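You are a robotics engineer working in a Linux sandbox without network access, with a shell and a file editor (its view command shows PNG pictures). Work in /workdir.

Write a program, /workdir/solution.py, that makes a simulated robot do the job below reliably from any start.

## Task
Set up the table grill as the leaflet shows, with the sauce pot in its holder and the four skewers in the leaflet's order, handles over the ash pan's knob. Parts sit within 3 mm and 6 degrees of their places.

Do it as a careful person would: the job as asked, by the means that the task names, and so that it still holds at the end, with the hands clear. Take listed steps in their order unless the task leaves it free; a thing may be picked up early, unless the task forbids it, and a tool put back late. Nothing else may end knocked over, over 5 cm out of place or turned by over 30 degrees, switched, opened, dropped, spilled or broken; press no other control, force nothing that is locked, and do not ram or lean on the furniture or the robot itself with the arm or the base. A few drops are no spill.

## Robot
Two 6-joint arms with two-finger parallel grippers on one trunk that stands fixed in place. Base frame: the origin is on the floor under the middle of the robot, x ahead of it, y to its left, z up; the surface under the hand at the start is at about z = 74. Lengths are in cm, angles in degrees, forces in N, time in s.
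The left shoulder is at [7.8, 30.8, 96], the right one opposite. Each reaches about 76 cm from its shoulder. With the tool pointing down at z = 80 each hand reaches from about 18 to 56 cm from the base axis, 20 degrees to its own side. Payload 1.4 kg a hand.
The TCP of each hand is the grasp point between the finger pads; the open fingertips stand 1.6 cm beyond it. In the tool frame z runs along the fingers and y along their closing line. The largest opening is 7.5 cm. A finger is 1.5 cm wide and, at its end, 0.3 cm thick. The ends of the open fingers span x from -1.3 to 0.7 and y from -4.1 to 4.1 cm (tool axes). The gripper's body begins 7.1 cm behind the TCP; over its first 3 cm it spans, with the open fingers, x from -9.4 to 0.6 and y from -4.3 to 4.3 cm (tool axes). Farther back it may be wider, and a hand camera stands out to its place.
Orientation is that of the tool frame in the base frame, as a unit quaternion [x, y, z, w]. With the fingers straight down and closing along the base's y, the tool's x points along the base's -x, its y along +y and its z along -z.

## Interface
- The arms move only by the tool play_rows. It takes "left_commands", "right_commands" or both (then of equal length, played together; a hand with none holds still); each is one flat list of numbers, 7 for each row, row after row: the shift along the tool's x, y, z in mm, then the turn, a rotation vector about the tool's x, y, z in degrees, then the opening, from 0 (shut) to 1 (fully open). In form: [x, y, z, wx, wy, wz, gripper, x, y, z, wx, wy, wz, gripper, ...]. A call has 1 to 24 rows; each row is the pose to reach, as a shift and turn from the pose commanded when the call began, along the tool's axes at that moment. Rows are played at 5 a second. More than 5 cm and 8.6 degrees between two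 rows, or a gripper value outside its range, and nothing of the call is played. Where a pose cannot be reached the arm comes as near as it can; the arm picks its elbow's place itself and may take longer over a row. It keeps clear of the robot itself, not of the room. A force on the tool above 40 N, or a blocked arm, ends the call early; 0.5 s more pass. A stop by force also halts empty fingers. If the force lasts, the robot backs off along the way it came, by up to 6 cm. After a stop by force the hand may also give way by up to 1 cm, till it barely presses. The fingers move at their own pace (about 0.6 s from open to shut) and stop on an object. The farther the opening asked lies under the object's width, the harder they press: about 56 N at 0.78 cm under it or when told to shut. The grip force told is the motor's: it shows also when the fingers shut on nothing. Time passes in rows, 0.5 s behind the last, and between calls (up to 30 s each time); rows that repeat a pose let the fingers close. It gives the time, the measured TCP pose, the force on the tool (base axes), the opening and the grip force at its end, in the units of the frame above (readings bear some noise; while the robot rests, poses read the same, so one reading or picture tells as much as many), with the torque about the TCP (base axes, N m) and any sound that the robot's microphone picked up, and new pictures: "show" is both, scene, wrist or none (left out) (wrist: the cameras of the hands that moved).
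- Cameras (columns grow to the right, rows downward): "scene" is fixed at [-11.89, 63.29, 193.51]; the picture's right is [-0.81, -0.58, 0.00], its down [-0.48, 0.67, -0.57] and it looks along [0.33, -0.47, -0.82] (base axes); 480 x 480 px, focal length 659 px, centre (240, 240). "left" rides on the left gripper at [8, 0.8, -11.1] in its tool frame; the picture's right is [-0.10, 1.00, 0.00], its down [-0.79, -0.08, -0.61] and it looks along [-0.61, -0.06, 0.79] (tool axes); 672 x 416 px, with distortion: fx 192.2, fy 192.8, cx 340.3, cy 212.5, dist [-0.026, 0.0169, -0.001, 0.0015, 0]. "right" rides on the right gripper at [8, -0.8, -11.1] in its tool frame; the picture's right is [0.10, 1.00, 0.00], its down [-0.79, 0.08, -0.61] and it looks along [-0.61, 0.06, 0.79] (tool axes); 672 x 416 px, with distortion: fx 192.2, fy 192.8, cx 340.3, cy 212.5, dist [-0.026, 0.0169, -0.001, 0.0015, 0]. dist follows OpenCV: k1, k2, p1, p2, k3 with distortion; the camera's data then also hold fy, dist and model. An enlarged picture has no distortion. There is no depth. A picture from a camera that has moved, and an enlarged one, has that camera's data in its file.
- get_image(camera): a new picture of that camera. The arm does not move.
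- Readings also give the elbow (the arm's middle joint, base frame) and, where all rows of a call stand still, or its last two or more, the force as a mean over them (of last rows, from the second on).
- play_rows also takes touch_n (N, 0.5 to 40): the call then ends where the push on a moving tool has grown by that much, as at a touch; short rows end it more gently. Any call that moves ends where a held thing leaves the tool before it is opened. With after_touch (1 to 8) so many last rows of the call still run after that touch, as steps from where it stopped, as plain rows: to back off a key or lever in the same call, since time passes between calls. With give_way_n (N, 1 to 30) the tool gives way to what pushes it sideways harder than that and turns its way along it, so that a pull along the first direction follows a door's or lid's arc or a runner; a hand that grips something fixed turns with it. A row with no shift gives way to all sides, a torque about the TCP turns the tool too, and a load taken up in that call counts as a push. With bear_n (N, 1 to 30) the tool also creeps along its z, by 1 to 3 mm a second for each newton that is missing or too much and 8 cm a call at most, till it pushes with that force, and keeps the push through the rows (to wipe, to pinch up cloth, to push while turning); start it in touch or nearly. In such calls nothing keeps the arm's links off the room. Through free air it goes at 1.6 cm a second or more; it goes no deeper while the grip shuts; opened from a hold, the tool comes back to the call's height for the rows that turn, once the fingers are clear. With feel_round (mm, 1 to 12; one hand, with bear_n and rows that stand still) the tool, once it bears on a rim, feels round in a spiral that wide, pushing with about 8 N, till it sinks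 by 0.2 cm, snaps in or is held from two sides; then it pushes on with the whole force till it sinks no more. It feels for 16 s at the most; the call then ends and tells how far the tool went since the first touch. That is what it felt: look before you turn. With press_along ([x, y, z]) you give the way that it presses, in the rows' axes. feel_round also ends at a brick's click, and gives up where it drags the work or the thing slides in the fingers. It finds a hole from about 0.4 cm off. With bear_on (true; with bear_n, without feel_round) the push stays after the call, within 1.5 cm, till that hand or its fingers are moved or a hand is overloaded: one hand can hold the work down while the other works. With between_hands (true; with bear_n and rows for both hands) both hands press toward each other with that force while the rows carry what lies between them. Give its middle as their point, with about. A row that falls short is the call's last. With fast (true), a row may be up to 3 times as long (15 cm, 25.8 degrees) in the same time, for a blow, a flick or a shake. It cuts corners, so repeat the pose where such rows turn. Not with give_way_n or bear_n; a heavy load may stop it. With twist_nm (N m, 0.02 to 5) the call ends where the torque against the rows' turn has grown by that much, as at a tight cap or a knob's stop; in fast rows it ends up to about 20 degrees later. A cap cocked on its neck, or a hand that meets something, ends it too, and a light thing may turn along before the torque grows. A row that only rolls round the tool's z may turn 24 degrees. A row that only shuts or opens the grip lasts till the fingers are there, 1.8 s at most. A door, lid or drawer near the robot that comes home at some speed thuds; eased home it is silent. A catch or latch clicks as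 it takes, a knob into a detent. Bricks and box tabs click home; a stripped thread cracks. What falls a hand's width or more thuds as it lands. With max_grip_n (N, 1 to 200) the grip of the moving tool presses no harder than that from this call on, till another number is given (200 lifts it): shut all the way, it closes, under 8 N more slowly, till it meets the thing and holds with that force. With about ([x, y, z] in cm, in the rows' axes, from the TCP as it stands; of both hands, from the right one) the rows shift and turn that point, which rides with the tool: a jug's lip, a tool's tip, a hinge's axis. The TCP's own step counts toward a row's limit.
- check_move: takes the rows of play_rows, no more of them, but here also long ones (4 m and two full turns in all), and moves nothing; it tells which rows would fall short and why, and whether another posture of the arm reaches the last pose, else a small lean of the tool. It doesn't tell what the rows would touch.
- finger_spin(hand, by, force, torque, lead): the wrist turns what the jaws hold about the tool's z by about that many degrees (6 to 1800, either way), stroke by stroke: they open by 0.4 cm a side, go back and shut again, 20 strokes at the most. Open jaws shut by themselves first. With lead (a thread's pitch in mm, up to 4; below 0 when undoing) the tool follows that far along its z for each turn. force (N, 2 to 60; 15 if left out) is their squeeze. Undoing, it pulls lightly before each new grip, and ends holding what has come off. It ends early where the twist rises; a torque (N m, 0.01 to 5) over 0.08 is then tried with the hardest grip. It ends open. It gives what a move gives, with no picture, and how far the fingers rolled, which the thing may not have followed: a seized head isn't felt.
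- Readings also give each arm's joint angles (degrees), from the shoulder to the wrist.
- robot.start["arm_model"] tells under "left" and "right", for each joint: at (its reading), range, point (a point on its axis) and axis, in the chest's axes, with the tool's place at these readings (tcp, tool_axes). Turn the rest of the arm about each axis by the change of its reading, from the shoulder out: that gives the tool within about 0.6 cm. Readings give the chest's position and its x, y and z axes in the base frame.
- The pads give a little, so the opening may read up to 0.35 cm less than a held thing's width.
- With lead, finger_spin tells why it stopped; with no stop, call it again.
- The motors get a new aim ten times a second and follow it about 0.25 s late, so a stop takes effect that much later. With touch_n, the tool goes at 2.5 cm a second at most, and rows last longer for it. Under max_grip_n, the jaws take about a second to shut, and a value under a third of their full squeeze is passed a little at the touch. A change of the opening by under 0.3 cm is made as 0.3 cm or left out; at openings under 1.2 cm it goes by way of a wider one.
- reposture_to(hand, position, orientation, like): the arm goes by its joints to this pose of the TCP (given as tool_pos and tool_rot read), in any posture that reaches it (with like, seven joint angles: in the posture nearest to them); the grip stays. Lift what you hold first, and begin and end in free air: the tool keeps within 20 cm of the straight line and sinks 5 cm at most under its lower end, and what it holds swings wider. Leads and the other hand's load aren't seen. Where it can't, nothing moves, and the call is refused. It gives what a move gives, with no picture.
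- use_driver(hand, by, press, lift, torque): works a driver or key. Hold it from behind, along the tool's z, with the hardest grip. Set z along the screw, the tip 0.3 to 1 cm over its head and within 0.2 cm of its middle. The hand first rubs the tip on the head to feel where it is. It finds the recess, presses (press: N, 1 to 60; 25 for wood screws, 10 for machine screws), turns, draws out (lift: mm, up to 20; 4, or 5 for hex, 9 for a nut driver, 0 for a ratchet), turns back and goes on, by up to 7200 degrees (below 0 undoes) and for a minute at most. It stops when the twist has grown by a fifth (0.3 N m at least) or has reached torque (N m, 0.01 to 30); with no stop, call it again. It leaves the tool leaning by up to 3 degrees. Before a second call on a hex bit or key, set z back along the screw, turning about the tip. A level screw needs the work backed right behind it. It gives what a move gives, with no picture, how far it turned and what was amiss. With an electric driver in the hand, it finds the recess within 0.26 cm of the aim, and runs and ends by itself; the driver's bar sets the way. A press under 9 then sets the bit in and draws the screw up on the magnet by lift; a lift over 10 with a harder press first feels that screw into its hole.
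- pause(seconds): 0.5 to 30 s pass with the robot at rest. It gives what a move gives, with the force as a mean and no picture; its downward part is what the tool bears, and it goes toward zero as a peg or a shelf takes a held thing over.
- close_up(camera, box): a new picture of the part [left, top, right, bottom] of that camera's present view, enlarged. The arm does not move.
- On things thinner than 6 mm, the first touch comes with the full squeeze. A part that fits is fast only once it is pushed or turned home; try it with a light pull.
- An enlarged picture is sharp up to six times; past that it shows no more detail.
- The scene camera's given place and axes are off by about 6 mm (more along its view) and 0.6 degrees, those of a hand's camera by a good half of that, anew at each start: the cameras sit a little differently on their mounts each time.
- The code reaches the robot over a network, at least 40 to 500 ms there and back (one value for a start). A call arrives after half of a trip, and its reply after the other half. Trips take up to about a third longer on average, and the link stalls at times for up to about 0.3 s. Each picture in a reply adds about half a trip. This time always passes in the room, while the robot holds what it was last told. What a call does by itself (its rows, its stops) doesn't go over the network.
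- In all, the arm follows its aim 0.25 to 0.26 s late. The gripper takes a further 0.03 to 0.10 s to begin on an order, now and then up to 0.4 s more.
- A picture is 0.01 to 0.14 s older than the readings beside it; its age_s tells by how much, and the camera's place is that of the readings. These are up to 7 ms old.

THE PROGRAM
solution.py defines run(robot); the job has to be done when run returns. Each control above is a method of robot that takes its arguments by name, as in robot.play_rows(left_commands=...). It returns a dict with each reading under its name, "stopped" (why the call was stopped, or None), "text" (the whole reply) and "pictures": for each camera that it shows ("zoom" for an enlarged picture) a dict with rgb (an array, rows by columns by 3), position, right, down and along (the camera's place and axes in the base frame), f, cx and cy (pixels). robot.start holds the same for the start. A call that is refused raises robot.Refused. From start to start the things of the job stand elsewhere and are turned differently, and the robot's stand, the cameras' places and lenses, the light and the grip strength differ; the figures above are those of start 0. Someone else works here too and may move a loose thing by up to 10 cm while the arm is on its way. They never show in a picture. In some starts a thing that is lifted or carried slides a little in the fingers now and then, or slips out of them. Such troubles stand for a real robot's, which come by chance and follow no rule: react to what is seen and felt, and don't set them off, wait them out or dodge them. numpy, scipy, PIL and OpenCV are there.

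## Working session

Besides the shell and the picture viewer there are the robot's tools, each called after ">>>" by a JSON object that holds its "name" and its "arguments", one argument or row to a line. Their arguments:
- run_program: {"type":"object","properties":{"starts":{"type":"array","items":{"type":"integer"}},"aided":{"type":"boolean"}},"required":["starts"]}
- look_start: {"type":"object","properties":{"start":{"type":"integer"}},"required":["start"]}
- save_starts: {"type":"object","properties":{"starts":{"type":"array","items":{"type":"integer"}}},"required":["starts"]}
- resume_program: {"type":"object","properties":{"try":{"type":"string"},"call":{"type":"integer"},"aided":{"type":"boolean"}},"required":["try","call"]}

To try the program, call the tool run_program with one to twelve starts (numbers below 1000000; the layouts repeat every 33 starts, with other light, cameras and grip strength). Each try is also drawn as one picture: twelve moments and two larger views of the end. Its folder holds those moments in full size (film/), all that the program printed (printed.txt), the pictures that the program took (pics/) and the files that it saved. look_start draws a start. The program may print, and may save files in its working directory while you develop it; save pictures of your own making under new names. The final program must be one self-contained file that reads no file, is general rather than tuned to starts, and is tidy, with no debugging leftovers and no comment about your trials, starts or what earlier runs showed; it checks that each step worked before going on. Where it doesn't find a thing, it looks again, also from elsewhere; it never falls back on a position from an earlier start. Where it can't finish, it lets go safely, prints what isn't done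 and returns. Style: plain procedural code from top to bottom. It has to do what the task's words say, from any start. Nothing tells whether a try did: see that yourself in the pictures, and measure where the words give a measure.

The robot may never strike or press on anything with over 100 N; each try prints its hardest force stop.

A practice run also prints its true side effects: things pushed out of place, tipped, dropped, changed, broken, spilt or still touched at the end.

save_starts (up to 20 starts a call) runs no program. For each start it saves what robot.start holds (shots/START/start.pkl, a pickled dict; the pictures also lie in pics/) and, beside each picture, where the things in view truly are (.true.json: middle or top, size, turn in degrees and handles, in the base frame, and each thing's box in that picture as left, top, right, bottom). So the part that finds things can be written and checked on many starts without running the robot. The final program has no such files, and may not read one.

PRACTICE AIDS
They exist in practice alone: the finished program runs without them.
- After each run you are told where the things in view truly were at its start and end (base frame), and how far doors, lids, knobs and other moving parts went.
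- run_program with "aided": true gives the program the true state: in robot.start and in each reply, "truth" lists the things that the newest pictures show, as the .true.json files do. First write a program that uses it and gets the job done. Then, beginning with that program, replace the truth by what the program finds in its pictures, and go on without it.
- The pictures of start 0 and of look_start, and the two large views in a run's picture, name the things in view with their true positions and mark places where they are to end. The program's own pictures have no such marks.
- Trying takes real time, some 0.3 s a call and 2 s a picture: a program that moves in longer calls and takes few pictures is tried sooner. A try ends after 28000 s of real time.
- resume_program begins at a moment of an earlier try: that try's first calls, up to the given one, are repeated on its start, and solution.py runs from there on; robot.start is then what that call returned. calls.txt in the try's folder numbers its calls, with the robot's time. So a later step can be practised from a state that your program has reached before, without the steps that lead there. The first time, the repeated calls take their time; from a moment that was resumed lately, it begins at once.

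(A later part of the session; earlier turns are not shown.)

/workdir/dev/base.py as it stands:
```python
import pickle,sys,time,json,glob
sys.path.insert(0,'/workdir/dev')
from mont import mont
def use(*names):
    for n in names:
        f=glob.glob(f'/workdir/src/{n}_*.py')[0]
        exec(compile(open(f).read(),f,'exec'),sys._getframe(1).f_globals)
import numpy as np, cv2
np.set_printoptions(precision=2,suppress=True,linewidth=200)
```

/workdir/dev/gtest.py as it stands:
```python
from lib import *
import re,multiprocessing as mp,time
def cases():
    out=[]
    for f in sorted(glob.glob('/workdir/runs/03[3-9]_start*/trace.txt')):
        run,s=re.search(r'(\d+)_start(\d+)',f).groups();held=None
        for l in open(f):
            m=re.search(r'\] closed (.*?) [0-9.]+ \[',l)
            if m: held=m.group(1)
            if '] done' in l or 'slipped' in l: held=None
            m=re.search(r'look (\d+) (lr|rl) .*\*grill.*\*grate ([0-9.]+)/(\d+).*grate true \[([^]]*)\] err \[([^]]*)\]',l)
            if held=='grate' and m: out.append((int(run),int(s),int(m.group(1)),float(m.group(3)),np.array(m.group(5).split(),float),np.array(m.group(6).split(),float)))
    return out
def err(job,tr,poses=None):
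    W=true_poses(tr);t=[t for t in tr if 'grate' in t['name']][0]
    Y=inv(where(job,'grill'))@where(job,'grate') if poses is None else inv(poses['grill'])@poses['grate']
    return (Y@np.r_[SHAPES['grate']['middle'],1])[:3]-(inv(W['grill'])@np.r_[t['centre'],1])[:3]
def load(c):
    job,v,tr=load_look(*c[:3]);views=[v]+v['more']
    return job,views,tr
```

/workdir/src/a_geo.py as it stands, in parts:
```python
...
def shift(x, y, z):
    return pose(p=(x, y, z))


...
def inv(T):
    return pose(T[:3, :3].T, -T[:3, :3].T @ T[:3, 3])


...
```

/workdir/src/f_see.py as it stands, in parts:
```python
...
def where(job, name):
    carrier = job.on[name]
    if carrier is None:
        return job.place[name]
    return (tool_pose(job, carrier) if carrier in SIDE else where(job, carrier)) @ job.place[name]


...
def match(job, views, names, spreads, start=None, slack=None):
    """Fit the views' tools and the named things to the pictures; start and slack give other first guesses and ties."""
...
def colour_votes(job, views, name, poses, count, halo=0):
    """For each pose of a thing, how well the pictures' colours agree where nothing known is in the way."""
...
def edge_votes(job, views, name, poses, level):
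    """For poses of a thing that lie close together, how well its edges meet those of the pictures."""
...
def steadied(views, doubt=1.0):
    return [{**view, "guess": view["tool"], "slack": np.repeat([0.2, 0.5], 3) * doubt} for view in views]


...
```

```bash
cd /workdir; cat dev/lib.py dev/ed.py dev/tr.sh; cat > /tmp/g1.py <<'E'
from gtest import *
C=cases()
def f(c):
    try:
        job,views,tr=load(c)
        T=where(job,'grate'); xs=np.arange(-2.45,2.46,0.07)
        v=edge_votes(job,views[1:],'grate',np.array([T@shift(x,0,0) for x in xs]),0)
        sg=np.sign((inv(where(job,'grill'))@T)[0,0])
        e=err(job,tr)
        k=v.argmax(); z=np.abs(xs)<0.2
        return c[:3],c[3],e,xs[k]*sg,v[k],v[z].max()
    except Exception as ex: return c[:3],None
with mp.Pool(2) as p: R=p.map(f,C)
import pickle; pickle.dump(R,open('/tmp/g1.pkl','wb'))
for r in R:
    if r[1] is None: print('fail',r); continue
    if abs(r[2][0])>0.3 or abs(r[3])>0.2: print(r[0],r[1],r[2],'peak %.2f  %.3f vs %.3f'%r[3:])
print(len(R))
E
time dev/py /tmp/g1.py
```

```text
from base import *
import glob as _g
for _f in sorted(_g.glob('/workdir/src/*.py')): exec(compile(open(_f).read(),_f,'exec'))
from mot1 import true_poses,overlay,start_truth
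VERB=[]
def TRACE(*a): VERB.append(' '.join(('%.2f'%x if isinstance(x,(float,np.floating)) else str(x)) for x in a))
def TRACE_LOOK(*a): pass
def TRACE_SAVE(*a): pass
def TRACE_STATE(*a): pass
def revive(v):
    for p in v['pictures']:
        if p['rgb'].ndim<3: p['rgb']=cv2.imdecode(p['rgb'],1)
        t=p['rgb'].astype(np.float32);p['tones']=[cv2.GaussianBlur(t,(0,0),s) for s in (0.8,1.6,3.2)]
    return v
def rd(run,s): return glob.glob(f'/workdir/runs/{int(run):03d}_*{s}')[0] if not os.path.exists(f'/workdir/runs/{int(run):03d}_start{s}') else f'/workdir/runs/{int(run):03d}_start{s}'
import os
def load_look(run,s,n):
    st,v,tr=pickle.load(open(rd(run,s)+f"/look{n}.pkl","rb"));v["more"]=[revive(w) for w in v.get("more",[])];return SimpleNamespace(**{'unsure':set(),'handled':set(),**st}),revive(v),tr
def load_views(run,s,tag='survey'):
    st,vs,tr=pickle.load(open(rd(run,s)+f'/{tag}.pkl','rb'));return SimpleNamespace(**{'unsure':set(),'handled':set(),**st}),[[revive(v) for v in x] for x in vs]
def draw(job,v,scale=1):
    return [np.ascontiguousarray(overlay(p,v['tool']@p['mount'],[(SHAPES[n],where(job,n)) for n in job.place],scale,[(v['cover'],v['tool'])])) for p in v['pictures']]
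def sub(p,*pairs):
    import glob
    p=glob.glob('/workdir/src/'+p+'_*.py')[0] if len(p)==1 else p
    s=open(p).read()
    for a,b in pairs:
        assert a in s,(p,a)
        s=s.replace(a,b)
    open(p,'w').write(s)
def cut(p,a,b,new):
    import glob
    p=glob.glob('/workdir/src/'+p+'_*.py')[0]
    s=open(p).read();i=s.index(a);j=s.index(b,i+1) if b else len(s)
    open(p,'w').write(s[:i]+new+s[j:])
#!/bin/bash
# tr.sh RUN START [from to]: compact trace;  with a 5th arg: full
f=/workdir/runs/$(printf %03d $1)_start$2/trace.txt
awk -v a=${3:-0} -v b=${4:-99999} '{c=substr($1,2)+0; if(c>=a&&c<=b)print}' $f | if [ -n "$5" ]; then grep -v "  reach" | cut -c1-${W:-230}; else grep -E "STATE|bring|done|TROUBLE|closed|SOUND|TEXT|plan|SLID|pull|inspected" | cut -c1-170; fi
(33, 120, 44) 0.66 [ 0.19  0.09 -0.06] peak -0.49  0.687 vs 0.385
(33, 121, 34) 0.75 [-0.49  0.04  0.42] peak -0.42  0.511 vs 0.501
(33, 121, 35) 0.72 [0.12 0.09 0.31] peak -0.84  0.483 vs 0.356
(33, 126, 40) 0.73 [-0.53  0.1   0.17] peak 0.56  0.992 vs 0.561
(33, 130, 46) 0.81 [-0.33  0.    0.13] peak 0.07  0.291 vs 0.291
(33, 130, 62) 0.72 [0.37 0.04 0.12] peak -0.84  0.484 vs 0.424
(33, 130, 63) 0.72 [ 0.52 -0.02  0.11] peak -0.77  0.499 vs 0.436
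(33, 130, 64) 0.73 [0.67 0.01 0.02] peak -0.77  0.447 vs 0.428
(33, 130, 65) 0.73 [0.85 0.05 0.02] peak -0.91  0.437 vs 0.425
(33, 130, 66) 0.73 [ 0.84  0.03 -0.03] peak 0.98  0.483 vs 0.431
(33, 130, 67) 0.72 [ 0.92 -0.01  0.08] peak -1.05  0.462 vs 0.395
(33, 130, 68) 0.75 [ 0.99  0.   -0.01] peak 0.91  0.463 vs 0.445
(33, 130, 69) 0.73 [ 1.15 -0.03  0.05] peak -1.26  0.472 vs 0.410
(33, 130, 70) 0.75 [ 1.01 -0.    0.01] peak 0.84  0.468 vs 0.431
(33, 130, 72) 0.73 [0.43 0.01 0.24] peak -0.91  0.597 vs 0.501
(33, 130, 73) 0.73 [0.58 0.02 0.09] peak 0.91  0.467 vs 0.370
(33, 130, 74) 0.72 [0.66 0.03 0.08] peak 0.91  0.503 vs 0.432
(33, 130, 75) 0.74 [0.79 0.04 0.07] peak -0.84  0.466 vs 0.411
(33, 130, 76) 0.73 [ 0.64 -0.04  0.11] peak -0.98  0.462 vs 0.422
(33, 130, 77) 0.74 [0.74 0.04 0.03] peak 0.98  0.470 vs 0.435
(33, 130, 78) 0.73 [ 0.79  0.02 -0.03] peak -0.91  0.471 vs 0.394
(33, 130, 79) 0.74 [ 0.82 -0.04  0.03] peak -0.77  0.480 vs 0.412
(33, 130, 80) 0.71 [ 0.8  -0.04  0.1 ] peak 0.56  0.463 vs 0.392
(33, 130, 81) 0.72 [0.82 0.03 0.05] peak 0.91  0.477 vs 0.431
(33, 130, 85) 0.83 [ 0.31 -0.    0.1 ] peak -0.00  0.627 vs 0.627
(33, 130, 87) 0.83 [ 0.36 -0.03  0.04] peak -0.00  0.580 vs 0.580
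(33, 130, 88) 0.8 [ 0.45  0.1  -0.02] peak -0.14  0.286 vs 0.286
(33, 130, 89) 0.79 [0.48 0.07 0.01] peak -0.00  0.266 vs 0.266
(33, 130, 90) 0.79 [ 0.45  0.03 -0.  ] peak -0.00  0.290 vs 0.290
(33, 130, 91) 0.74 [ 0.5   0.04 -0.05] peak -0.00  0.335 vs 0.335
(33, 141, 32) 0.67 [0.02 0.03 0.22] peak -1.54  0.669 vs 0.637
(33, 152, 38) 0.76 [1.93 0.09 0.14] peak 0.00  0.157 vs 0.157
(33, 152, 39) 0.74 [1.89 0.06 0.2 ] peak 0.00  0.171 vs 0.171
(34, 117, 37) 0.68 [ 0.23 -0.04  0.29] peak -0.77  0.467 vs 0.373
(34, 117, 38) 0.67 [0.34 0.07 0.33] peak -0.91  0.479 vs 0.358
(34, 117, 39) 0.7 [0.23 0.17 0.3 ] peak -0.91  0.497 vs 0.420
(34, 117, 40) 0.69 [0.29 0.07 0.33] peak -0.84  0.490 vs 0.387
(34, 117, 41) 0.7 [0.28 0.02 0.24] peak -0.77  0.458 vs 0.399
(34, 117, 42) 0.69 [0.34 0.05 0.47] peak 0.07  0.474 vs 0.474
(34, 117, 43) 0.69 [0.13 0.05 0.25] peak -0.91  0.424 vs 0.383
(34, 117, 44) 0.71 [0.28 0.08 0.12] peak -1.68  0.248 vs 0.230
(34, 117, 45) 0.69 [0.34 0.02 0.17] peak -0.91  0.221 vs 0.209
(34, 122, 38) 0.67 [ 0.48 -0.02  0.02] peak -0.56  0.883 vs 0.281
(34, 122, 39) 0.72 [ 0.21  0.08 -0.09] peak -0.28  0.569 vs 0.211
(34, 122, 41) 0.67 [-1.78 -0.13  0.06] peak 0.00  0.241 vs 0.241
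(34, 122, 42) 0.75 [-1.77  0.07  0.11] peak 0.00  0.261 vs 0.261
(34, 122, 43) 0.79 [-1.79  0.11  0.05] peak 1.82  0.570 vs 0.536
(34, 122, 44) 0.79 [-1.81  0.11  0.07] peak 1.82  0.571 vs 0.533
(34, 122, 45) 0.79 [-1.81  0.03  0.11] peak 0.00  0.578 vs 0.578
(34, 122, 46) 0.78 [-1.8   0.02  0.05] peak 1.82  0.548 vs 0.504
(34, 122, 47) 0.8 [-1.83  0.07  0.09] peak 1.82  0.606 vs 0.560
(34, 122, 48) 0.8 [-1.75  0.07  0.11] peak 0.00  0.532 vs 0.532
(34, 122, 49) 0.79 [-1.73  0.07  0.02] peak 1.82  0.559 vs 0.457
(34, 122, 50) 0.8 [-1.82  0.03  0.05] peak 1.82  0.564 vs 0.558
(34, 122, 51) 0.79 [-1.8   0.02 -0.02] peak 1.82  0.593 vs 0.491
(34, 125, 42) 0.88 [-0.38 -0.06  0.21] peak -1.26  0.043 vs 0.028
(35, 122, 42) 0.53 [-0.34  0.42 -0.18] peak 0.00  0.555 vs 0.555
(35, 122, 44) 0.52 [-0.36  0.38 -0.18] peak 0.00  0.526 vs 0.526
(35, 131, 49) 0.78 [ 0.05 -0.05  0.11] peak 1.82  0.481 vs 0.467
(35, 132, 33) 0.67 [0.37 0.02 0.18] peak -0.42  0.938 vs 0.404
(35, 132, 35) 0.75 [0.47 0.03 0.01] peak -0.56  0.640 vs 0.271
(35, 132, 36) 0.75 [ 0.49  0.08 -0.04] peak -0.56  0.627 vs 0.275
(35, 132, 37) 0.74 [ 0.5  -0.03  0.09] peak -0.56  0.499 vs 0.175
(35, 132, 38) 0.7 [ 0.53 -0.   -0.02] peak -0.56  0.297 vs 0.123
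(35, 132, 39) 0.69 [0.59 0.02 0.07] peak -0.56  0.282 vs 0.113
(35, 132, 40) 0.7 [ 0.49 -0.02  0.07] peak -0.56  0.301 vs 0.124
(35, 132, 41) 0.65 [0.49 0.06 0.04] peak -0.56  0.276 vs 0.104
(35, 132, 42) 0.73 [ 0.39 -0.05 -0.02] peak -0.49  0.349 vs 0.161
(35, 133, 31) 0.44 [ 0.1   0.33 -0.36] peak -0.63  0.885 vs 0.588
(35, 136, 49) 0.72 [-0.02 -0.04  0.07] peak 0.28  0.514 vs 0.415
(35, 136, 50) 0.78 [-0.03 -0.1  -0.1 ] peak 0.84  0.481 vs 0.417
(35, 136, 51) 0.75 [ 0.04 -0.15 -0.01] peak 0.49  0.499 vs 0.346
(35, 136, 52) 0.78 [-0.06 -0.22 -0.13] peak 0.77  0.497 vs 0.424
(35, 136, 53) 0.75 [-0.05 -0.05 -0.05] peak 0.56  0.515 vs 0.353
(35, 136, 57) 0.79 [ 0.   -0.12 -0.08] peak 0.84  0.470 vs 0.469
(35, 136, 58) 0.47 [ 0.56 -0.07  0.17] peak -0.91  0.358 vs 0.341
(35, 138, 39) 0.72 [-0.06  0.18 -0.01] peak -0.21  0.782 vs 0.743
(36, 218, 33) 0.96 [-0.66  0.15 -0.43] peak -0.14  0.218 vs 0.218
(36, 218, 34) 0.97 [-1.07 -0.37 -0.98] peak 0.42  0.269 vs 0.269
(36, 218, 35) 0.71 [0.09 0.07 0.11] peak 0.84  0.309 vs 0.302
(36, 218, 37) 0.53 [ 1.06 -0.01  0.27] peak 0.84  0.261 vs 0.253
(36, 218, 41) 0.54 [ 1.68 -0.26 -0.56] peak 0.84  0.177 vs 0.147
(36, 218, 45) 0.73 [ 0.98  0.28 -0.8 ] peak -0.77  0.139 vs 0.098
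(36, 218, 47) 0.75 [0.52 0.04 0.02] peak 0.00  0.359 vs 0.359
(36, 218, 54) 0.72 [-0.12 -0.69  0.05] peak -0.77  0.522 vs 0.425
(36, 218, 55) 0.73 [-0.28 -0.05 -0.  ] peak -0.84  0.586 vs 0.459
(36, 218, 56) 0.73 [-0.25 -0.12  0.07] peak -0.84  0.529 vs 0.413
(36, 218, 57) 0.74 [-0.19  0.1   0.02] peak 0.98  0.256 vs 0.221
(36, 218, 58) 0.74 [-0.13  0.17 -0.04] peak 0.98  0.253 vs 0.207
(36, 218, 59) 0.74 [-0.13 -0.09  0.03] peak 0.98  0.249 vs 0.219
(36, 218, 60) 0.73 [-0.08 -0.36 -0.01] peak 0.91  0.229 vs 0.197
(36, 218, 61) 0.42 [-0.33 -0.4   0.05] peak -0.28  0.258 vs 0.244
(36, 219, 34) 0.66 [-0.37 -0.05  0.41] peak 0.42  0.713 vs 0.319
(36, 220, 37) 0.76 [-0.67 -0.04 -0.06] peak 2.17  0.512 vs 0.426
(36, 220, 38) 0.79 [-0.37 -0.06  0.11] peak 0.70  0.362 vs 0.352
(36, 220, 39) 0.77 [-0.1  -0.07  0.12] peak 0.35  0.380 vs 0.343
(36, 227, 39) 0.79 [0.24 0.07 0.65] peak -1.68  0.062 vs 0.046
(37, 231, 40) 0.49 [ 1.38  0.29 -0.54] peak -1.82  0.965 vs 0.836
(37, 231, 41) 0.48 [ 1.39  0.39 -0.3 ] peak -1.75  0.439 vs 0.421
(37, 231, 42) 0.5 [-0.38  0.39 -0.31] peak -0.00  0.504 vs 0.504
(37, 231, 43) 0.7 [-1.3   0.2   0.19] peak 1.33  0.329 vs 0.117
(37, 231, 44) 0.76 [-1.23  0.08  0.02] peak 1.19  0.577 vs 0.331
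(37, 231, 45) 0.76 [-1.28  0.06  0.01] peak 1.26  0.528 vs 0.354
(37, 231, 46) 0.72 [-1.31  0.17 -0.05] peak 1.19  0.600 vs 0.311
(37, 231, 47) 0.76 [-1.29  0.04 -0.02] peak 1.26  0.533 vs 0.348
(37, 231, 48) 0.75 [-1.29  0.17 -0.03] peak 1.19  0.557 vs 0.352
(37, 231, 49) 0.76 [-1.32  0.11 -0.04] peak 1.19  0.567 vs 0.311
(37, 231, 50) 0.76 [-1.3   0.07 -0.02] peak 1.26  0.607 vs 0.298
(37, 231, 51) 0.75 [-1.36  0.18  0.  ] peak 1.26  0.560 vs 0.365
(37, 231, 52) 0.76 [-1.35  0.13 -0.02] peak 1.26  0.561 vs 0.316
(37, 231, 53) 0.75 [-1.3   0.04  0.01] peak 1.26  0.501 vs 0.280
(37, 231, 56) 0.38 [0.07 0.18 0.04] peak 2.24  0.141 vs 0.126
(37, 231, 57) 0.35 [-1.52  0.14  0.26] peak -2.17  0.104 vs 0.102
(37, 231, 58) 0.52 [-0.32  0.02  1.22] peak -0.00  0.068 vs 0.068
(37, 231, 59) 0.26 [-1.62  0.62 -0.3 ] peak -2.45  0.000 vs 0.000
(37, 231, 61) 0.67 [ 0.36  0.09 -0.01] peak -0.56  0.532 vs 0.336
(37, 231, 62) 0.67 [ 0.41  0.17 -0.01] peak -0.56  0.563 vs 0.331
(37, 231, 63) 0.69 [ 0.4   0.21 -0.03] peak -0.56  0.557 vs 0.296
(37, 231, 64) 0.71 [ 0.39  0.12 -0.01] peak -0.56  0.600 vs 0.314
(37, 231, 65) 0.71 [ 0.43  0.13 -0.01] peak -0.56  0.574 vs 0.312
(37, 231, 66) 0.72 [0.45 0.14 0.02] peak -0.56  0.574 vs 0.305
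(37, 231, 67) 0.71 [0.44 0.12 0.03] peak -0.56  0.598 vs 0.316
(37, 231, 68) 0.72 [0.4  0.08 0.01] peak -0.56  0.575 vs 0.329
(37, 231, 70) 0.68 [ 1.95 -0.09  0.16] peak -1.82  0.481 vs 0.455
(37, 231, 73) 0.59 [ 1.77 -0.09 -0.52] peak -1.82  0.558 vs 0.523
(37, 231, 74) 0.57 [ 2.4  -0.07  0.03] peak -2.38  0.516 vs 0.281
(37, 231, 86) 0.6 [ 1.72 -0.05 -0.5 ] peak -1.82  0.587 vs 0.535
(37, 231, 89) 0.49 [-0.15  0.72 -0.99] peak 0.70  0.152 vs 0.135
(37, 231, 91) 0.62 [-0.4   1.   -1.35] peak 0.91  0.142 vs 0.094
(37, 231, 92) 0.51 [-0.01  1.03 -1.5 ] peak -2.45  0.170 vs 0.119
(37, 231, 93) 0.59 [-0.1   1.13 -1.19] peak 1.75  0.165 vs 0.100
(37, 231, 95) 0.67 [-1.48  1.67 -1.06] peak -0.00  0.236 vs 0.236
(37, 231, 101) 0.24 [ 0.82  0.18 -0.36] peak -1.33  0.111 vs 0.057
(37, 231, 102) 0.63 [ 1.72 -0.05 -0.54] peak -1.82  0.468 vs 0.430
(37, 231, 103) 0.68 [ 0.35  0.12 -0.08] peak -0.56  0.556 vs 0.359
(37, 231, 104) 0.63 [ 0.48 -0.06  0.04] peak -0.56  0.598 vs 0.352
(37, 231, 115) 0.72 [ 0.02 -0.05 -0.02] peak -1.40  0.209 vs 0.206
(37, 232, 33) 0.75 [ 1.46 -0.1   0.23] peak -1.33  0.468 vs 0.285
(37, 232, 34) 0.79 [-0.36 -0.14  0.2 ] peak 0.49  0.478 vs 0.324
(37, 232, 35) 0.76 [-0.42 -0.04  0.17] peak 0.49  0.503 vs 0.313
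(37, 232, 36) 0.75 [-0.48 -0.09  0.1 ] peak 0.49  0.520 vs 0.299
(37, 232, 37) 0.78 [-0.33 -0.12  0.12] peak 0.49  0.509 vs 0.295
(37, 232, 38) 0.75 [-0.42 -0.05  0.1 ] peak 0.49  0.524 vs 0.275
(37, 232, 39) 0.77 [-0.43 -0.06  0.15] peak 0.49  0.503 vs 0.322
(37, 232, 40) 0.75 [-0.37 -0.04  0.12] peak 0.49  0.537 vs 0.296
(37, 232, 41) 0.73 [-0.3  -0.07  0.15] peak 0.35  0.480 vs 0.285
(37, 239, 40) 0.49 [-0.36  0.49 -0.19] peak -0.00  0.532 vs 0.532
(37, 248, 36) 0.81 [ 1.84 -0.03  0.  ] peak -1.82  0.543 vs 0.466
(37, 250, 33) 0.78 [-0.47 -0.2   0.24] peak 0.56  0.522 vs 0.402
(37, 250, 34) 0.77 [-0.61  0.04  0.04] peak 0.56  0.521 vs 0.382
(37, 250, 35) 0.78 [-0.58 -0.03  0.08] peak 0.56  0.517 vs 0.397
(37, 250, 36) 0.76 [-0.56 -0.04  0.06] peak 0.56  0.526 vs 0.388
(37, 250, 37) 0.78 [-0.54  0.02  0.12] peak 0.63  0.531 vs 0.407
(37, 250, 38) 0.76 [-0.57  0.02  0.09] peak 0.56  0.541 vs 0.394
(37, 250, 39) 0.76 [-0.54 -0.09  0.17] peak 0.56  0.545 vs 0.381
(37, 250, 40) 0.8 [-0.62  0.04  0.05] peak 0.56  0.525 vs 0.405
(37, 250, 41) 0.78 [-0.57 -0.05  0.05] peak 0.63  0.522 vs 0.351
(37, 250, 42) 0.8 [-0.68  0.04  0.08] peak 0.63  0.519 vs 0.425
(37, 250, 43) 0.78 [-0.67 -0.02  0.06] peak 0.63  0.532 vs 0.414
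(37, 250, 44) 0.75 [-0.43 -0.21  0.26] peak 0.56  0.490 vs 0.376
(37, 250, 45) 0.78 [-0.56 -0.03  0.06] peak 0.63  0.437 vs 0.299
(37, 250, 46) 0.78 [-0.55 -0.05  0.12] peak 0.56  0.458 vs 0.379
(37, 250, 47) 0.62 [-0.76  0.03  0.13] peak 1.26  0.198 vs 0.133
(37, 250, 48) 0.49 [-2.38 -0.16 -0.01] peak -0.56  0.183 vs 0.128
609
real	0m53.588s
user	1m32.996s
sys	0m11.374s
```

```bash
cd /workdir; for s in 231 232 250; do echo == $s; grep -n "closed grate" runs/037_start$s/trace.txt | head -2; n=$(grep -n "closed grate" runs/037_start$s/trace.txt | head -1 | cut -d: -f1); sed -n "$((n-3)),$((n+28))p" runs/037_start$s/trace.txt | grep -v "  reach" | cut -c1-260; done
```

```text
== 231
154:[201 517 747] closed grate 3.97 [-0.14 -0.13  0.06  0.18 -0.15 -0.05]
177:[233 604 844] closed grate 0.77 [0.13 0.   0.09 0.04 0.18 0.1 ]
[200 514 744] look 33 l corr 0.03 0.1 *grate 0.70/12375 
[200 514 744] home grate None 0 [0.2  0.07]
[201 517 747] closed grate 3.97 [-0.14 -0.13  0.06  0.18 -0.15 -0.05]
[208 538 778]   register 0 0.79 [ 0.32  0.26 -0.3  -0.69  0.53 -0.16]
[208 538 778]   SLID grate [0.4  0.84 0.49 0.54] [  0.62  -0.    -0.46   0.45 -10.33  -0.55]
[208 538 779] look 34 l corr 0.41 0.6 *grate 0.88/14332 
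[212 549 792] look 35 l corr 0.11 0.1 *grate 0.83/14308 
[212 549 792] home None grate 1.20 [0.34 0.16]
[213 554 798]   down 0.50 0.05
[219 565 810] look 36 l corr 0.05 0.4 *grate 0.89/16192 
[219 565 810] done grate None
[219 565 810] STATE grate
[219 565 810] bring grate 1.43 left 4 True
[224 580 823]   register 0 0.92 [ 0.09 -0.19  0.07  0.01  0.02 -0.12]
[224 580 823] look 37 l corr 0.15 0.3 *grate 0.88/13709 
[228 591 833] look 38 l corr 0.05 0.2 *grate 0.87/15795 
[228 591 833] home grate None 3.60 [0.04 0.11]
[232 601 842] look 39 l corr 0.05 0.1 *grate 0.86/16481 
[232 601 842] home grate None 0 [0.07 0.16]
[233 604 844] closed grate 0.77 [0.13 0.   0.09 0.04 0.18 0.1 ]
[242 623 873]   register 0 0.74 [-0.1   0.28  0.05 -0.76 -0.97  0.65]
[242 623 873]   register 0 0.74 [-0.4   0.06  0.73 -1.31  1.41  1.3 ]
[242 623 875] look 40 lr corr 0.72 1.4 *grill 0.63/6268 *grate 0.49/26034 leafl 0.45/1702 secon 0.46/235  | grate true [ -1.46 -10.91  11.7 ] err [ 1.38  0.29 -0.54] yaw 1.3 tilt 4 est 5.0
== 232
155:[194 489 679] closed grate 0.78 [ 0.02  0.11 -0.04  0.04 -0.63 -0.06]
[193 486 677] look 31 l corr 0.10 0.6 *grate 0.58/16921 
[193 486 677] home grate None 0 [0.13 0.05]
[194 489 679] closed grate 0.78 [ 0.02  0.11 -0.04  0.04 -0.63 -0.06]
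[203 509 711]   register 3 0.64 [ 0.2   0.07 -0.57 -1.03  0.44  0.65]
[203 509 712]   register 3 0.64 [ 1.01  0.58 -0.13 -0.43  0.96  0.26]
[203 509 714] look 32 lr corr 0.83 1.5 *grill 0.53/6145 *grate 0.57/26638 secon 0.37/604  | grate true [ -2.91 -10.45  11.5 ] err [ 0.16 -0.25  0.33] yaw -0.1 tilt 4 est 4.0
[211 536 756]   SLID grate [0.59 0.59 0.69 0.53] [-0.86  0.02  0.84 -0.1   0.43 -0.15]
[211 536 757] look 33 lr corr 0.08 0.1 *grill 0.64/4150 skewe 0.49/877 *grate 0.75/21550 sausa 0.43/291  | grate true [-0.28  0.07 11.4 ] err [ 1.46 -0.1   0.23] yaw -0.0 tilt 0 est 0.7
[211 536 757] home grill grate 5.60 [1.19 0.26]
[216 547 775]   RIVAL grate [0.74 0.75 0.76 0.69] [-1.81 -0.03  0.05  0.05 -0.27 -0.1 ]
[216 547 776] look 34 lr corr 0.07 0.2 *grill 0.61/4355 *grate 0.79/22625 sausa 0.41/266  | grate true [-1.5   0.05 11.4 ] err [-0.36 -0.14  0.2 ] yaw -0.0 tilt 0 est 0.2
[216 547 776] home grill grate 5.60 [1.85 0.19]
[220 554 790] look 35 lr corr 0.15 0.1 *grill 0.69/3680 *grate 0.76/22562 sausa 0.42/295  | grate true [ 0.42  0.21 11.3 ] err [-0.42 -0.04  0.17] yaw -0.8 tilt 0 est 0.2
[220 554 790] home grill grate 5.60 [0.19 0.33]
[224 562 804] look 36 lr corr 0.06 0.3 *grill 0.78/6051 skewe 0.47/803 *grate 0.75/22227 sausa 0.39/282  | grate true [ 1.05  0.26 10.5 ] err [-0.48 -0.09  0.1 ] yaw -0.3 tilt 2 est 1.8
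[224 562 804] home grill grate 3.60 [0.65 1.11]
[230 577 827] look 37 lr corr 0.07 0.2 *grill 0.68/3908 *grate 0.78/22703 sausa 0.44/297  | grate true [ 0.22  0.1  11.6 ] err [-0.33 -0.12  0.12] yaw -0.8 tilt 0 est 0.2
[230 577 827] home grill grate 5.60 [0.14 0.09]
[234 585 841] look 38 lr corr 0.09 0.3 *grill 0.77/6049 skewe 0.48/814 *grate 0.75/22386 sausa 0.34/283  | grate true [ 1.05  0.26 10.5 ] err [-0.42 -0.05  0.1 ] yaw -0.1 tilt 2 est 1.7
== 250
165:[201 480 699] closed grate 0.79 [ 0.23  0.05  0.07  0.08  0.38 -0.04]
312:[379 903 1412] closed grate 0.79 [ 0.07 -0.09  0.1  -0.15  0.07 -0.06]
[200 477 697] look 32 l corr 0.06 0.1 *grate 0.87/16945 
[200 477 697] home grate None 0 [0.16 0.21]
[201 480 699] closed grate 0.79 [ 0.23  0.05  0.07  0.08  0.38 -0.04]
[209 499 733]   register 0 0.72 [ 0.39  0.08 -0.21  0.58  0.36  1.37]
[209 499 734]   SLID grate [0.56 0.45 0.62 0.36] [-0.32  0.1   0.12 -0.12  0.08 -0.63]
[209 499 734] look 33 lr corr 0.48 0.7 *grill 0.65/4789 *grate 0.78/22683  | grate true [ -1.47 -11.4   12.6 ] err [-0.47 -0.2   0.24] yaw -0.6 tilt 3 est 3.4
[216 519 764] look 34 lr corr 0.12 0.6 *grill 0.68/4093 *grate 0.77/22246 peppe 0.46/334  | grate true [ 0.49  0.02 11.6 ] err [-0.61  0.04  0.04] yaw -0.2 tilt 1 est 1.0
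[216 519 764] home grill grate 5.60 [0.25 0.21]
[221 528 778] look 35 lr corr 0.07 0.1 *grill 0.67/4342 *grate 0.78/22381 peppe 0.45/323  | grate true [ 0.58 -0.03 11.7 ] err [-0.58 -0.03  0.08] yaw -0.3 tilt 0 est 0.1
[221 528 778] home grill grate 5.60 [0.11 0.03]
[225 535 793] look 36 lr corr 0.06 0.1 *grill 0.76/6590 *grate 0.76/22064 peppe 0.43/362  | grate true [ 1.37  0.31 10.5 ] err [-0.56 -0.04  0.06] yaw -0.1 tilt 2 est 2.1
[225 535 793] home grill grate 3.60 [0.87 1.1 ]
[230 548 812] look 37 lr corr 0.16 0.2 *grill 0.70/3959 *grate 0.78/22249 peppe 0.45/323  | grate true [ 0.36 -0.02 11.5 ] err [-0.54  0.02  0.12] yaw 0.2 tilt 0 est 0.2
[230 548 812] home grill grate 5.60 [0.19 0.18]
[234 554 825] look 38 lr corr 0.11 0.1 *grill 0.77/6213 *grate 0.76/22033 peppe 0.48/344  | grate true [ 1.32  0.22 10.5 ] err [-0.57  0.02  0.09] yaw -0.3 tilt 2 est 1.8
[234 554 825] home grill grate 3.60 [0.84 1.11]
[239 566 844] look 39 lr corr 0.10 0.1 *grill 0.72/4491 *grate 0.76/22267 peppe 0.43/320  | grate true [ 0.48 -0.2  11.5 ] err [-0.54 -0.09  0.17] yaw -0.2 tilt 0 est 0.4
[239 566 844] home grill grate 5.60 [0.32 0.17]
[243 572 854] look 40 lr corr 0.07 0.1 *grill 0.67/4389 *grate 0.80/22187 peppe 0.47/329  | grate true [ 0.63  0.05 11.7 ] err [-0.62  0.04  0.05] yaw -0.1 tilt 0 est 0.2
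```

```bash
cd /workdir; cat > /tmp/g2.py <<'E'
from gtest import *
C=cases()
xs=np.arange(-2.52,2.53,0.07)
def f(c):
    try:
        job,views,tr=load(c)
        T=where(job,'grate'); P=np.array([T@shift(x,0,0) for x in xs])
        sg=np.sign((inv(where(job,'grill'))@T)[0,0])
        o=views[1]; z=[{**o,'pictures':o['pictures'][-1:]}]
        return c[:3],c[3],err(job,tr),sg,edge_votes(job,z,'grate',P,0),edge_votes(job,z,'grate',P,1),colour_votes(job,z,'grate',P,600),o['pictures'][-1]['f']
    except Exception as ex: return c[:3],None
with mp.Pool(2) as p: R=p.map(f,C)
import pickle; pickle.dump(R,open('/tmp/g2.pkl','wb'))
E
time dev/py /tmp/g2.py
cat > /tmp/g3.py <<'E'
import pickle,numpy as np
R=[r for r in pickle.load(open('/tmp/g2.pkl','rb')) if r[1] is not None and r[0][:2]!=(36,218) and abs(r[2][1])<0.45 and abs(r[2][2])<0.6]
xs=np.arange(-2.52,2.53,0.07)
print(len(R),np.percentile([r[7] for r in R],[0,10,50,90,100]))
for name,w in (('e0',(1,0,0)),('e1',(0,1,0)),('col',(0,0,1)),('e0+col',(1,0,1)),('e0+2col',(1,0,2)),('e0+e1+2col',(1,1,2)),('e0+4col',(1,0,4))):
    left=np.array([r[2][0]+r[3]*xs[(w[0]*r[4]+w[1]*r[5]+w[2]*r[6]).argmax()] for r in R]); e=np.array([r[2][0] for r in R])
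    bad=np.abs(e)>0.3
    print(name,'bad',bad.sum(),'fixed',(np.abs(left[bad])<0.3).sum(),'good spoiled',(np.abs(left[~bad])>0.3).sum(),'of',(~bad).sum())
E
dev/py /tmp/g3.py
```

```text
577 [443.  575.  691.8 824.7 876.6]
e0 bad 117 fixed 77 good spoiled 19 of 460
e1 bad 117 fixed 72 good spoiled 35 of 460
col bad 117 fixed 44 good spoiled 229 of 460
e0+col bad 117 fixed 78 good spoiled 32 of 460
e0+2col bad 117 fixed 78 good spoiled 50 of 460
e0+e1+2col bad 117 fixed 77 good spoiled 35 of 460
e0+4col bad 117 fixed 73 good spoiled 89 of 460
real	1m9.872s
user	2m6.575s
sys	0m9.359s
```

```bash
cd /workdir; cat > /tmp/g4.py <<'E'
from gtest import *
import pickle
R2={r[0]:r for r in pickle.load(open('/tmp/g2.pkl','rb')) if r[1] is not None}
xs=np.arange(-2.52,2.53,0.07)
C=[c for c in cases() if c[:3] in R2 and c[:2]!=(36,218)]
def peaks(v):
    k=[i for i in range(1,len(v)-1) if v[i]>=v[i-1] and v[i]>v[i+1] and abs(xs[i])>0.2]
    return sorted(k,key=lambda i:-v[i])
def want(c):
    r=R2[c[:3]];v=r[4];k=peaks(v)
    return len(k) and v[k[0]]>0.93*v[np.abs(xs)<0.2].max()
C=[c for c in C if want(c)]
print(len(C),flush=True)
def f(c):
    job,views,tr=load(c);v=R2[c[:3]][4]
    T,held=where(job,'grate'),job.place['grate'];out=[]
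    T=views[0]['tool']@held
    hyp=[(0,0,v[np.abs(xs)<0.2].max())]+[(xs[k],h,v[k]) for k in peaks(v)[:3] for h in(-1.805,0,1.805) if abs(xs[k]-h)<1.15]
    for w,h,s in hyp:
        job.place['grate']=held@shift(h,0,0)
        tool=T@shift(w-h,0,0)@inv(held)
        vs=steadied([{**views[0],'tool':tool},views[1]])
        t=time.time()
        poses,sh=match(job,vs,['grill','grate'],(0.2,0.15,0.1,0.08,0.08))
        t=time.time()-t
        ps=[]
        for k in (0,1):
            v2=[{**x,'tool':poses[i],'pictures':x['pictures'] if i==k else []} for i,x in enumerate(vs)]
            ps.append(match(job,v2,['grill','grate'],(0.08,),start={n:poses[n] for n in('grill','grate')})[1])
        out.append((w,h,s,sh,ps,err(job,tr,poses),t))
    return c[:3],out
with mp.Pool(2) as p: R=p.map(f,C,1)
pickle.dump(R,open('/tmp/g4.pkl','wb'))
E
time timeout 570 dev/py /tmp/g4.py
```

```text
177
real	1m5.176s
user	2m6.263s
sys	0m1.837s
```

```bash
cd /workdir; cat > /tmp/g5.py <<'E'
import pickle,numpy as np
np.set_printoptions(precision=2,suppress=True,linewidth=200)
R=pickle.load(open('/tmp/g4.pkl','rb'))
print(np.mean([o[6] for _,out in R for o in out]),np.mean([len(out) for _,out in R]))
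def g(d,n): return d.get(n,(0,0))
def marks(o):
    w,h,s,sh,ps,e,t=o
    return np.array([s,g(sh,'grate')[0],g(sh,'grill')[0],g(ps[0],'grate')[0],g(ps[1],'grate')[0],g(ps[0],'grill')[0],g(ps[1],'grill')[0],abs(w-h),abs(h)])
for name,wt,lead in (('none',np.zeros(9),1),('scan',[1,0,0,0,0,0,0,0,0],0),('grate',[0,1,0,0,0,0,0,0,0],0),('grate',[0,1,0,0,0,0,0,0,0],0.01),('both',[0,1,0.3,0,0,0,0,0,0],0.0),('both',[0,1,0.3,0,0,0,0,0,0],0.01),('both',[0,1,0.6,0,0,0,0,0,0],0.01),('both1',[0,1,1,0,0,0,0,0,0],0.01),('views',[0,0,0,1,1,.5,.5,0,0],0.02),('views',[0,0,0,1,1,1,1,0,0],0.02),('v+scan',[0.3,0,0,1,1,.5,.5,0,0],0.02),('b+scan',[0.1,1,.5,0,0,0,0,0,0],0.01)):
    bad=0;sp=0;L=[]
    for c,out in R:
        m=np.array([marks(o)@wt for o in out]);m[0]+=lead
        e=out[m.argmax()][5];e0=out[0][5]
        bad+=abs(e[0])>0.3; sp+=abs(e[0])>0.3 and abs(e0[0])<0.3
        if abs(e[0])>0.3:L.append(c)
    print(name,lead,'bad',bad,'spoiled',sp,'unfixable',sum(all(abs(o[5][0])>0.3 for o in out) for c,out in R), sorted(set(x[:2] for x in L)))
for c,out in R:
    if c in [(33,130,65),(37,250,35),(37,232,35),(37,231,45),(34,117,38),(35,136,51),(34,122,46),(37,248,36),(35,131,49)]:
        print(c)
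        for o in out: print('  %.2f %.1f'%o[:2],marks(o)[:7],o[5])
E
dev/py /tmp/g5.py
```

```text
0.10626086778047553 4.72316384180791
none 1 bad 107 spoiled 0 unfixable 17 [(33, 126), (33, 130), (33, 152), (34, 117), (34, 122), (34, 125), (35, 132), (35, 136), (36, 219), (36, 220), (37, 231), (37, 232), (37, 248), (37, 250)]
scan 0 bad 48 spoiled 17 unfixable 17 [(33, 121), (33, 130), (33, 152), (34, 117), (34, 122), (34, 125), (35, 131), (35, 132), (35, 133), (35, 136), (36, 220), (36, 227), (37, 231), (37, 250)]
grate 0 bad 54 spoiled 21 unfixable 17 [(33, 121), (33, 130), (33, 152), (34, 110), (34, 117), (34, 122), (34, 125), (35, 132), (35, 133), (35, 136), (36, 220), (37, 231), (37, 250)]
grate 0.01 bad 49 spoiled 15 unfixable 17 [(33, 121), (33, 130), (33, 152), (34, 117), (34, 122), (34, 125), (35, 132), (35, 133), (35, 136), (36, 220), (37, 231), (37, 250)]
both 0.0 bad 49 spoiled 18 unfixable 17 [(33, 121), (33, 130), (33, 152), (34, 110), (34, 117), (34, 122), (34, 125), (35, 132), (35, 133), (35, 136), (36, 220), (37, 231), (37, 250)]
both 0.01 bad 43 spoiled 12 unfixable 17 [(33, 121), (33, 130), (33, 152), (34, 117), (34, 122), (34, 125), (35, 132), (35, 133), (35, 136), (36, 220), (37, 231), (37, 250)]
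both 0.01 bad 43 spoiled 13 unfixable 17 [(33, 121), (33, 130), (33, 152), (34, 117), (34, 122), (34, 125), (35, 132), (35, 133), (35, 136), (36, 220), (37, 231), (37, 250)]
both1 0.01 bad 42 spoiled 13 unfixable 17 [(33, 121), (33, 130), (33, 152), (34, 117), (34, 122), (34, 125), (35, 132), (35, 133), (35, 136), (36, 220), (37, 231), (37, 250)]
views 0.02 bad 37 spoiled 12 unfixable 17 [(33, 121), (33, 130), (33, 152), (34, 117), (34, 122), (34, 125), (35, 132), (35, 133), (35, 136), (36, 220), (37, 231), (37, 250)]
views 0.02 bad 39 spoiled 12 unfixable 17 [(33, 121), (33, 130), (33, 152), (34, 117), (34, 122), (34, 125), (35, 132), (35, 133), (35, 136), (36, 220), (37, 231), (37, 232), (37, 250)]
v+scan 0.02 bad 38 spoiled 13 unfixable 17 [(33, 121), (33, 130), (33, 152), (34, 117), (34, 122), (34, 125), (35, 132), (35, 133), (35, 136), (36, 220), (36, 227), (37, 231), (37, 250)]
b+scan 0.01 bad 43 spoiled 13 unfixable 17 [(33, 121), (33, 130), (33, 152), (34, 117), (34, 122), (34, 125), (35, 132), (35, 133), (35, 136), (36, 220), (37, 231), (37, 250)]
(33, 130, 65)
  0.00 0.0 [0.42 0.73 0.69 0.82 0.58 0.7  0.78] [0.75 0.03 0.02]
  -0.91 -1.8 [0.44 0.75 0.73 0.81 0.65 0.64 0.79] [-0.22  0.04  0.07]
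  -0.91 0.0 [0.44 0.76 0.75 0.82 0.66 0.75 0.79] [-0.05  0.04  0.05]
  -0.42 0.0 [0.42 0.71 0.75 0.82 0.54 0.74 0.79] [0.44 0.04 0.03]
  0.84 0.0 [0.41 0.74 0.73 0.82 0.61 0.67 0.78] [1.6  0.06 0.08]
  0.84 1.8 [0.41 0.74 0.73 0.83 0.61 0.72 0.78] [1.79 0.06 0.05]
(34, 117, 38)
  0.00 0.0 [0.36 0.68 0.75 0.75 0.54 0.75 0.75] [0.36 0.06 0.32]
  0.91 0.0 [0.48 0.74 0.72 0.75 0.72 0.72 0.76] [-0.32  0.07  0.26]
  0.91 1.8 [0.48 0.74 0.57 0.75 0.71 0.46 0.74] [-0.55  0.07  0.34]
  -0.91 -1.8 [0.45 0.72 0.72 0.74 0.67 0.72 0.75] [1.51 0.08 0.26]
  -0.91 0.0 [0.45 0.72 0.59 0.75 0.66 0.47 0.74] [1.27 0.06 0.34]
  1.68 1.8 [0.38 0.69 0.69 0.75 0.59 0.69 0.73] [-1.21  0.07  0.27]
(34, 122, 46)
  0.00 0.0 [0.5  0.78 0.76 0.81 0.66 0.8  0.73] [-1.81 -0.02  0.08]
  -1.82 -1.8 [0.55 0.8  0.78 0.81 0.76 0.8  0.76] [-0.   -0.02  0.15]
  1.82 1.8 [0.43 0.76 0.73 0.81 0.61 0.76 0.72] [-3.61  0.01 -0.01]
  -2.38 -1.8 [0.23 0.73 0.78 0.81 0.47 0.83 0.75] [0.56 0.02 0.12]
(35, 131, 49)
  0.00 0.0 [0.47 0.8  0.78 0.79 0.83 0.78 0.79] [ 0.05 -0.07  0.13]
  -1.82 -1.8 [0.48 0.72 0.74 0.71 0.77 0.71 0.78] [ 1.86 -0.07  0.13]
  1.82 1.8 [0.43 0.71 0.76 0.69 0.76 0.74 0.79] [-1.75 -0.06  0.12]
  1.26 1.8 [0.38 0.69 0.68 0.69 0.68 0.61 0.77] [-1.18 -0.05  0.1 ]
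(35, 136, 51)
  0.00 0.0 [0.35 0.75 0.73 0.85 0.54 0.71 0.75] [ 0.02 -0.15 -0.01]
  -0.49 0.0 [0.5  0.85 0.67 0.85 0.84 0.61 0.75] [ 0.19 -0.11  0.04]
  -1.26 -1.8 [0.44 0.78 0.61 0.83 0.66 0.5  0.74] [ 1.52 -0.16 -0.06]
  0.49 0.0 [0.43 0.78 0.69 0.85 0.64 0.63 0.75] [-0.29 -0.15 -0.05]
(37, 231, 45)
  0.00 0.0 [0.35 0.77 0.81 0.83 0.61 0.88 0.76] [-1.23  0.04  0.04]
  1.26 1.8 [0.53 0.83 0.84 0.84 0.82 0.87 0.81] [-0.01  0.03  0.11]
  -0.56 0.0 [0.45 0.8  0.82 0.83 0.73 0.86 0.78] [-1.8   0.02  0.05]
  -2.38 -1.8 [0.4  0.79 0.78 0.82 0.68 0.8  0.78] [-3.61  0.02 -0.02]
(37, 232, 35)
  0.00 0.0 [0.31 0.78 0.69 0.84 0.58 0.54 0.71] [-0.46 -0.1   0.18]
  0.49 0.0 [0.5  0.82 0.68 0.84 0.76 0.35 0.73] [ 0.05 -0.06  0.16]
  2.31 1.8 [0.42 0.77 0.63 0.81 0.69 0.36 0.7 ] [ 1.84 -0.05  0.16]
  -1.33 -1.8 [0.41 0.8  0.69 0.84 0.68 0.51 0.73] [-1.73 -0.09  0.17]
(37, 248, 36)
  0.00 0.0 [0.47 0.8  0.67 0.83 0.74 0.67 0.67] [ 1.8  -0.03 -0.01]
  1.82 1.8 [0.54 0.85 0.67 0.85 0.84 0.67 0.67] [-0.01 -0.03  0.07]
  1.19 1.8 [0.41 0.79 0.59 0.85 0.66 0.57 0.65] [ 0.43  0.08 -0.06]
  -1.75 -1.8 [0.37 0.78 0.65 0.84 0.66 0.63 0.68] [ 3.59 -0.03 -0.1 ]
(37, 250, 35)
  0.00 0.0 [0.4  0.81 0.69 0.86 0.67 0.6  0.72] [-0.65  0.    0.03]
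  -0.56 0.0 [0.52 0.84 0.73 0.86 0.81 0.68 0.74] [ 0.02 -0.07  0.1 ]
  1.19 1.8 [0.44 0.82 0.73 0.85 0.72 0.68 0.74] [-1.79 -0.05  0.1 ]
  -2.38 -1.8 [0.42 0.8  0.65 0.82 0.75 0.47 0.72] [ 1.82 -0.1   0.1 ]
```

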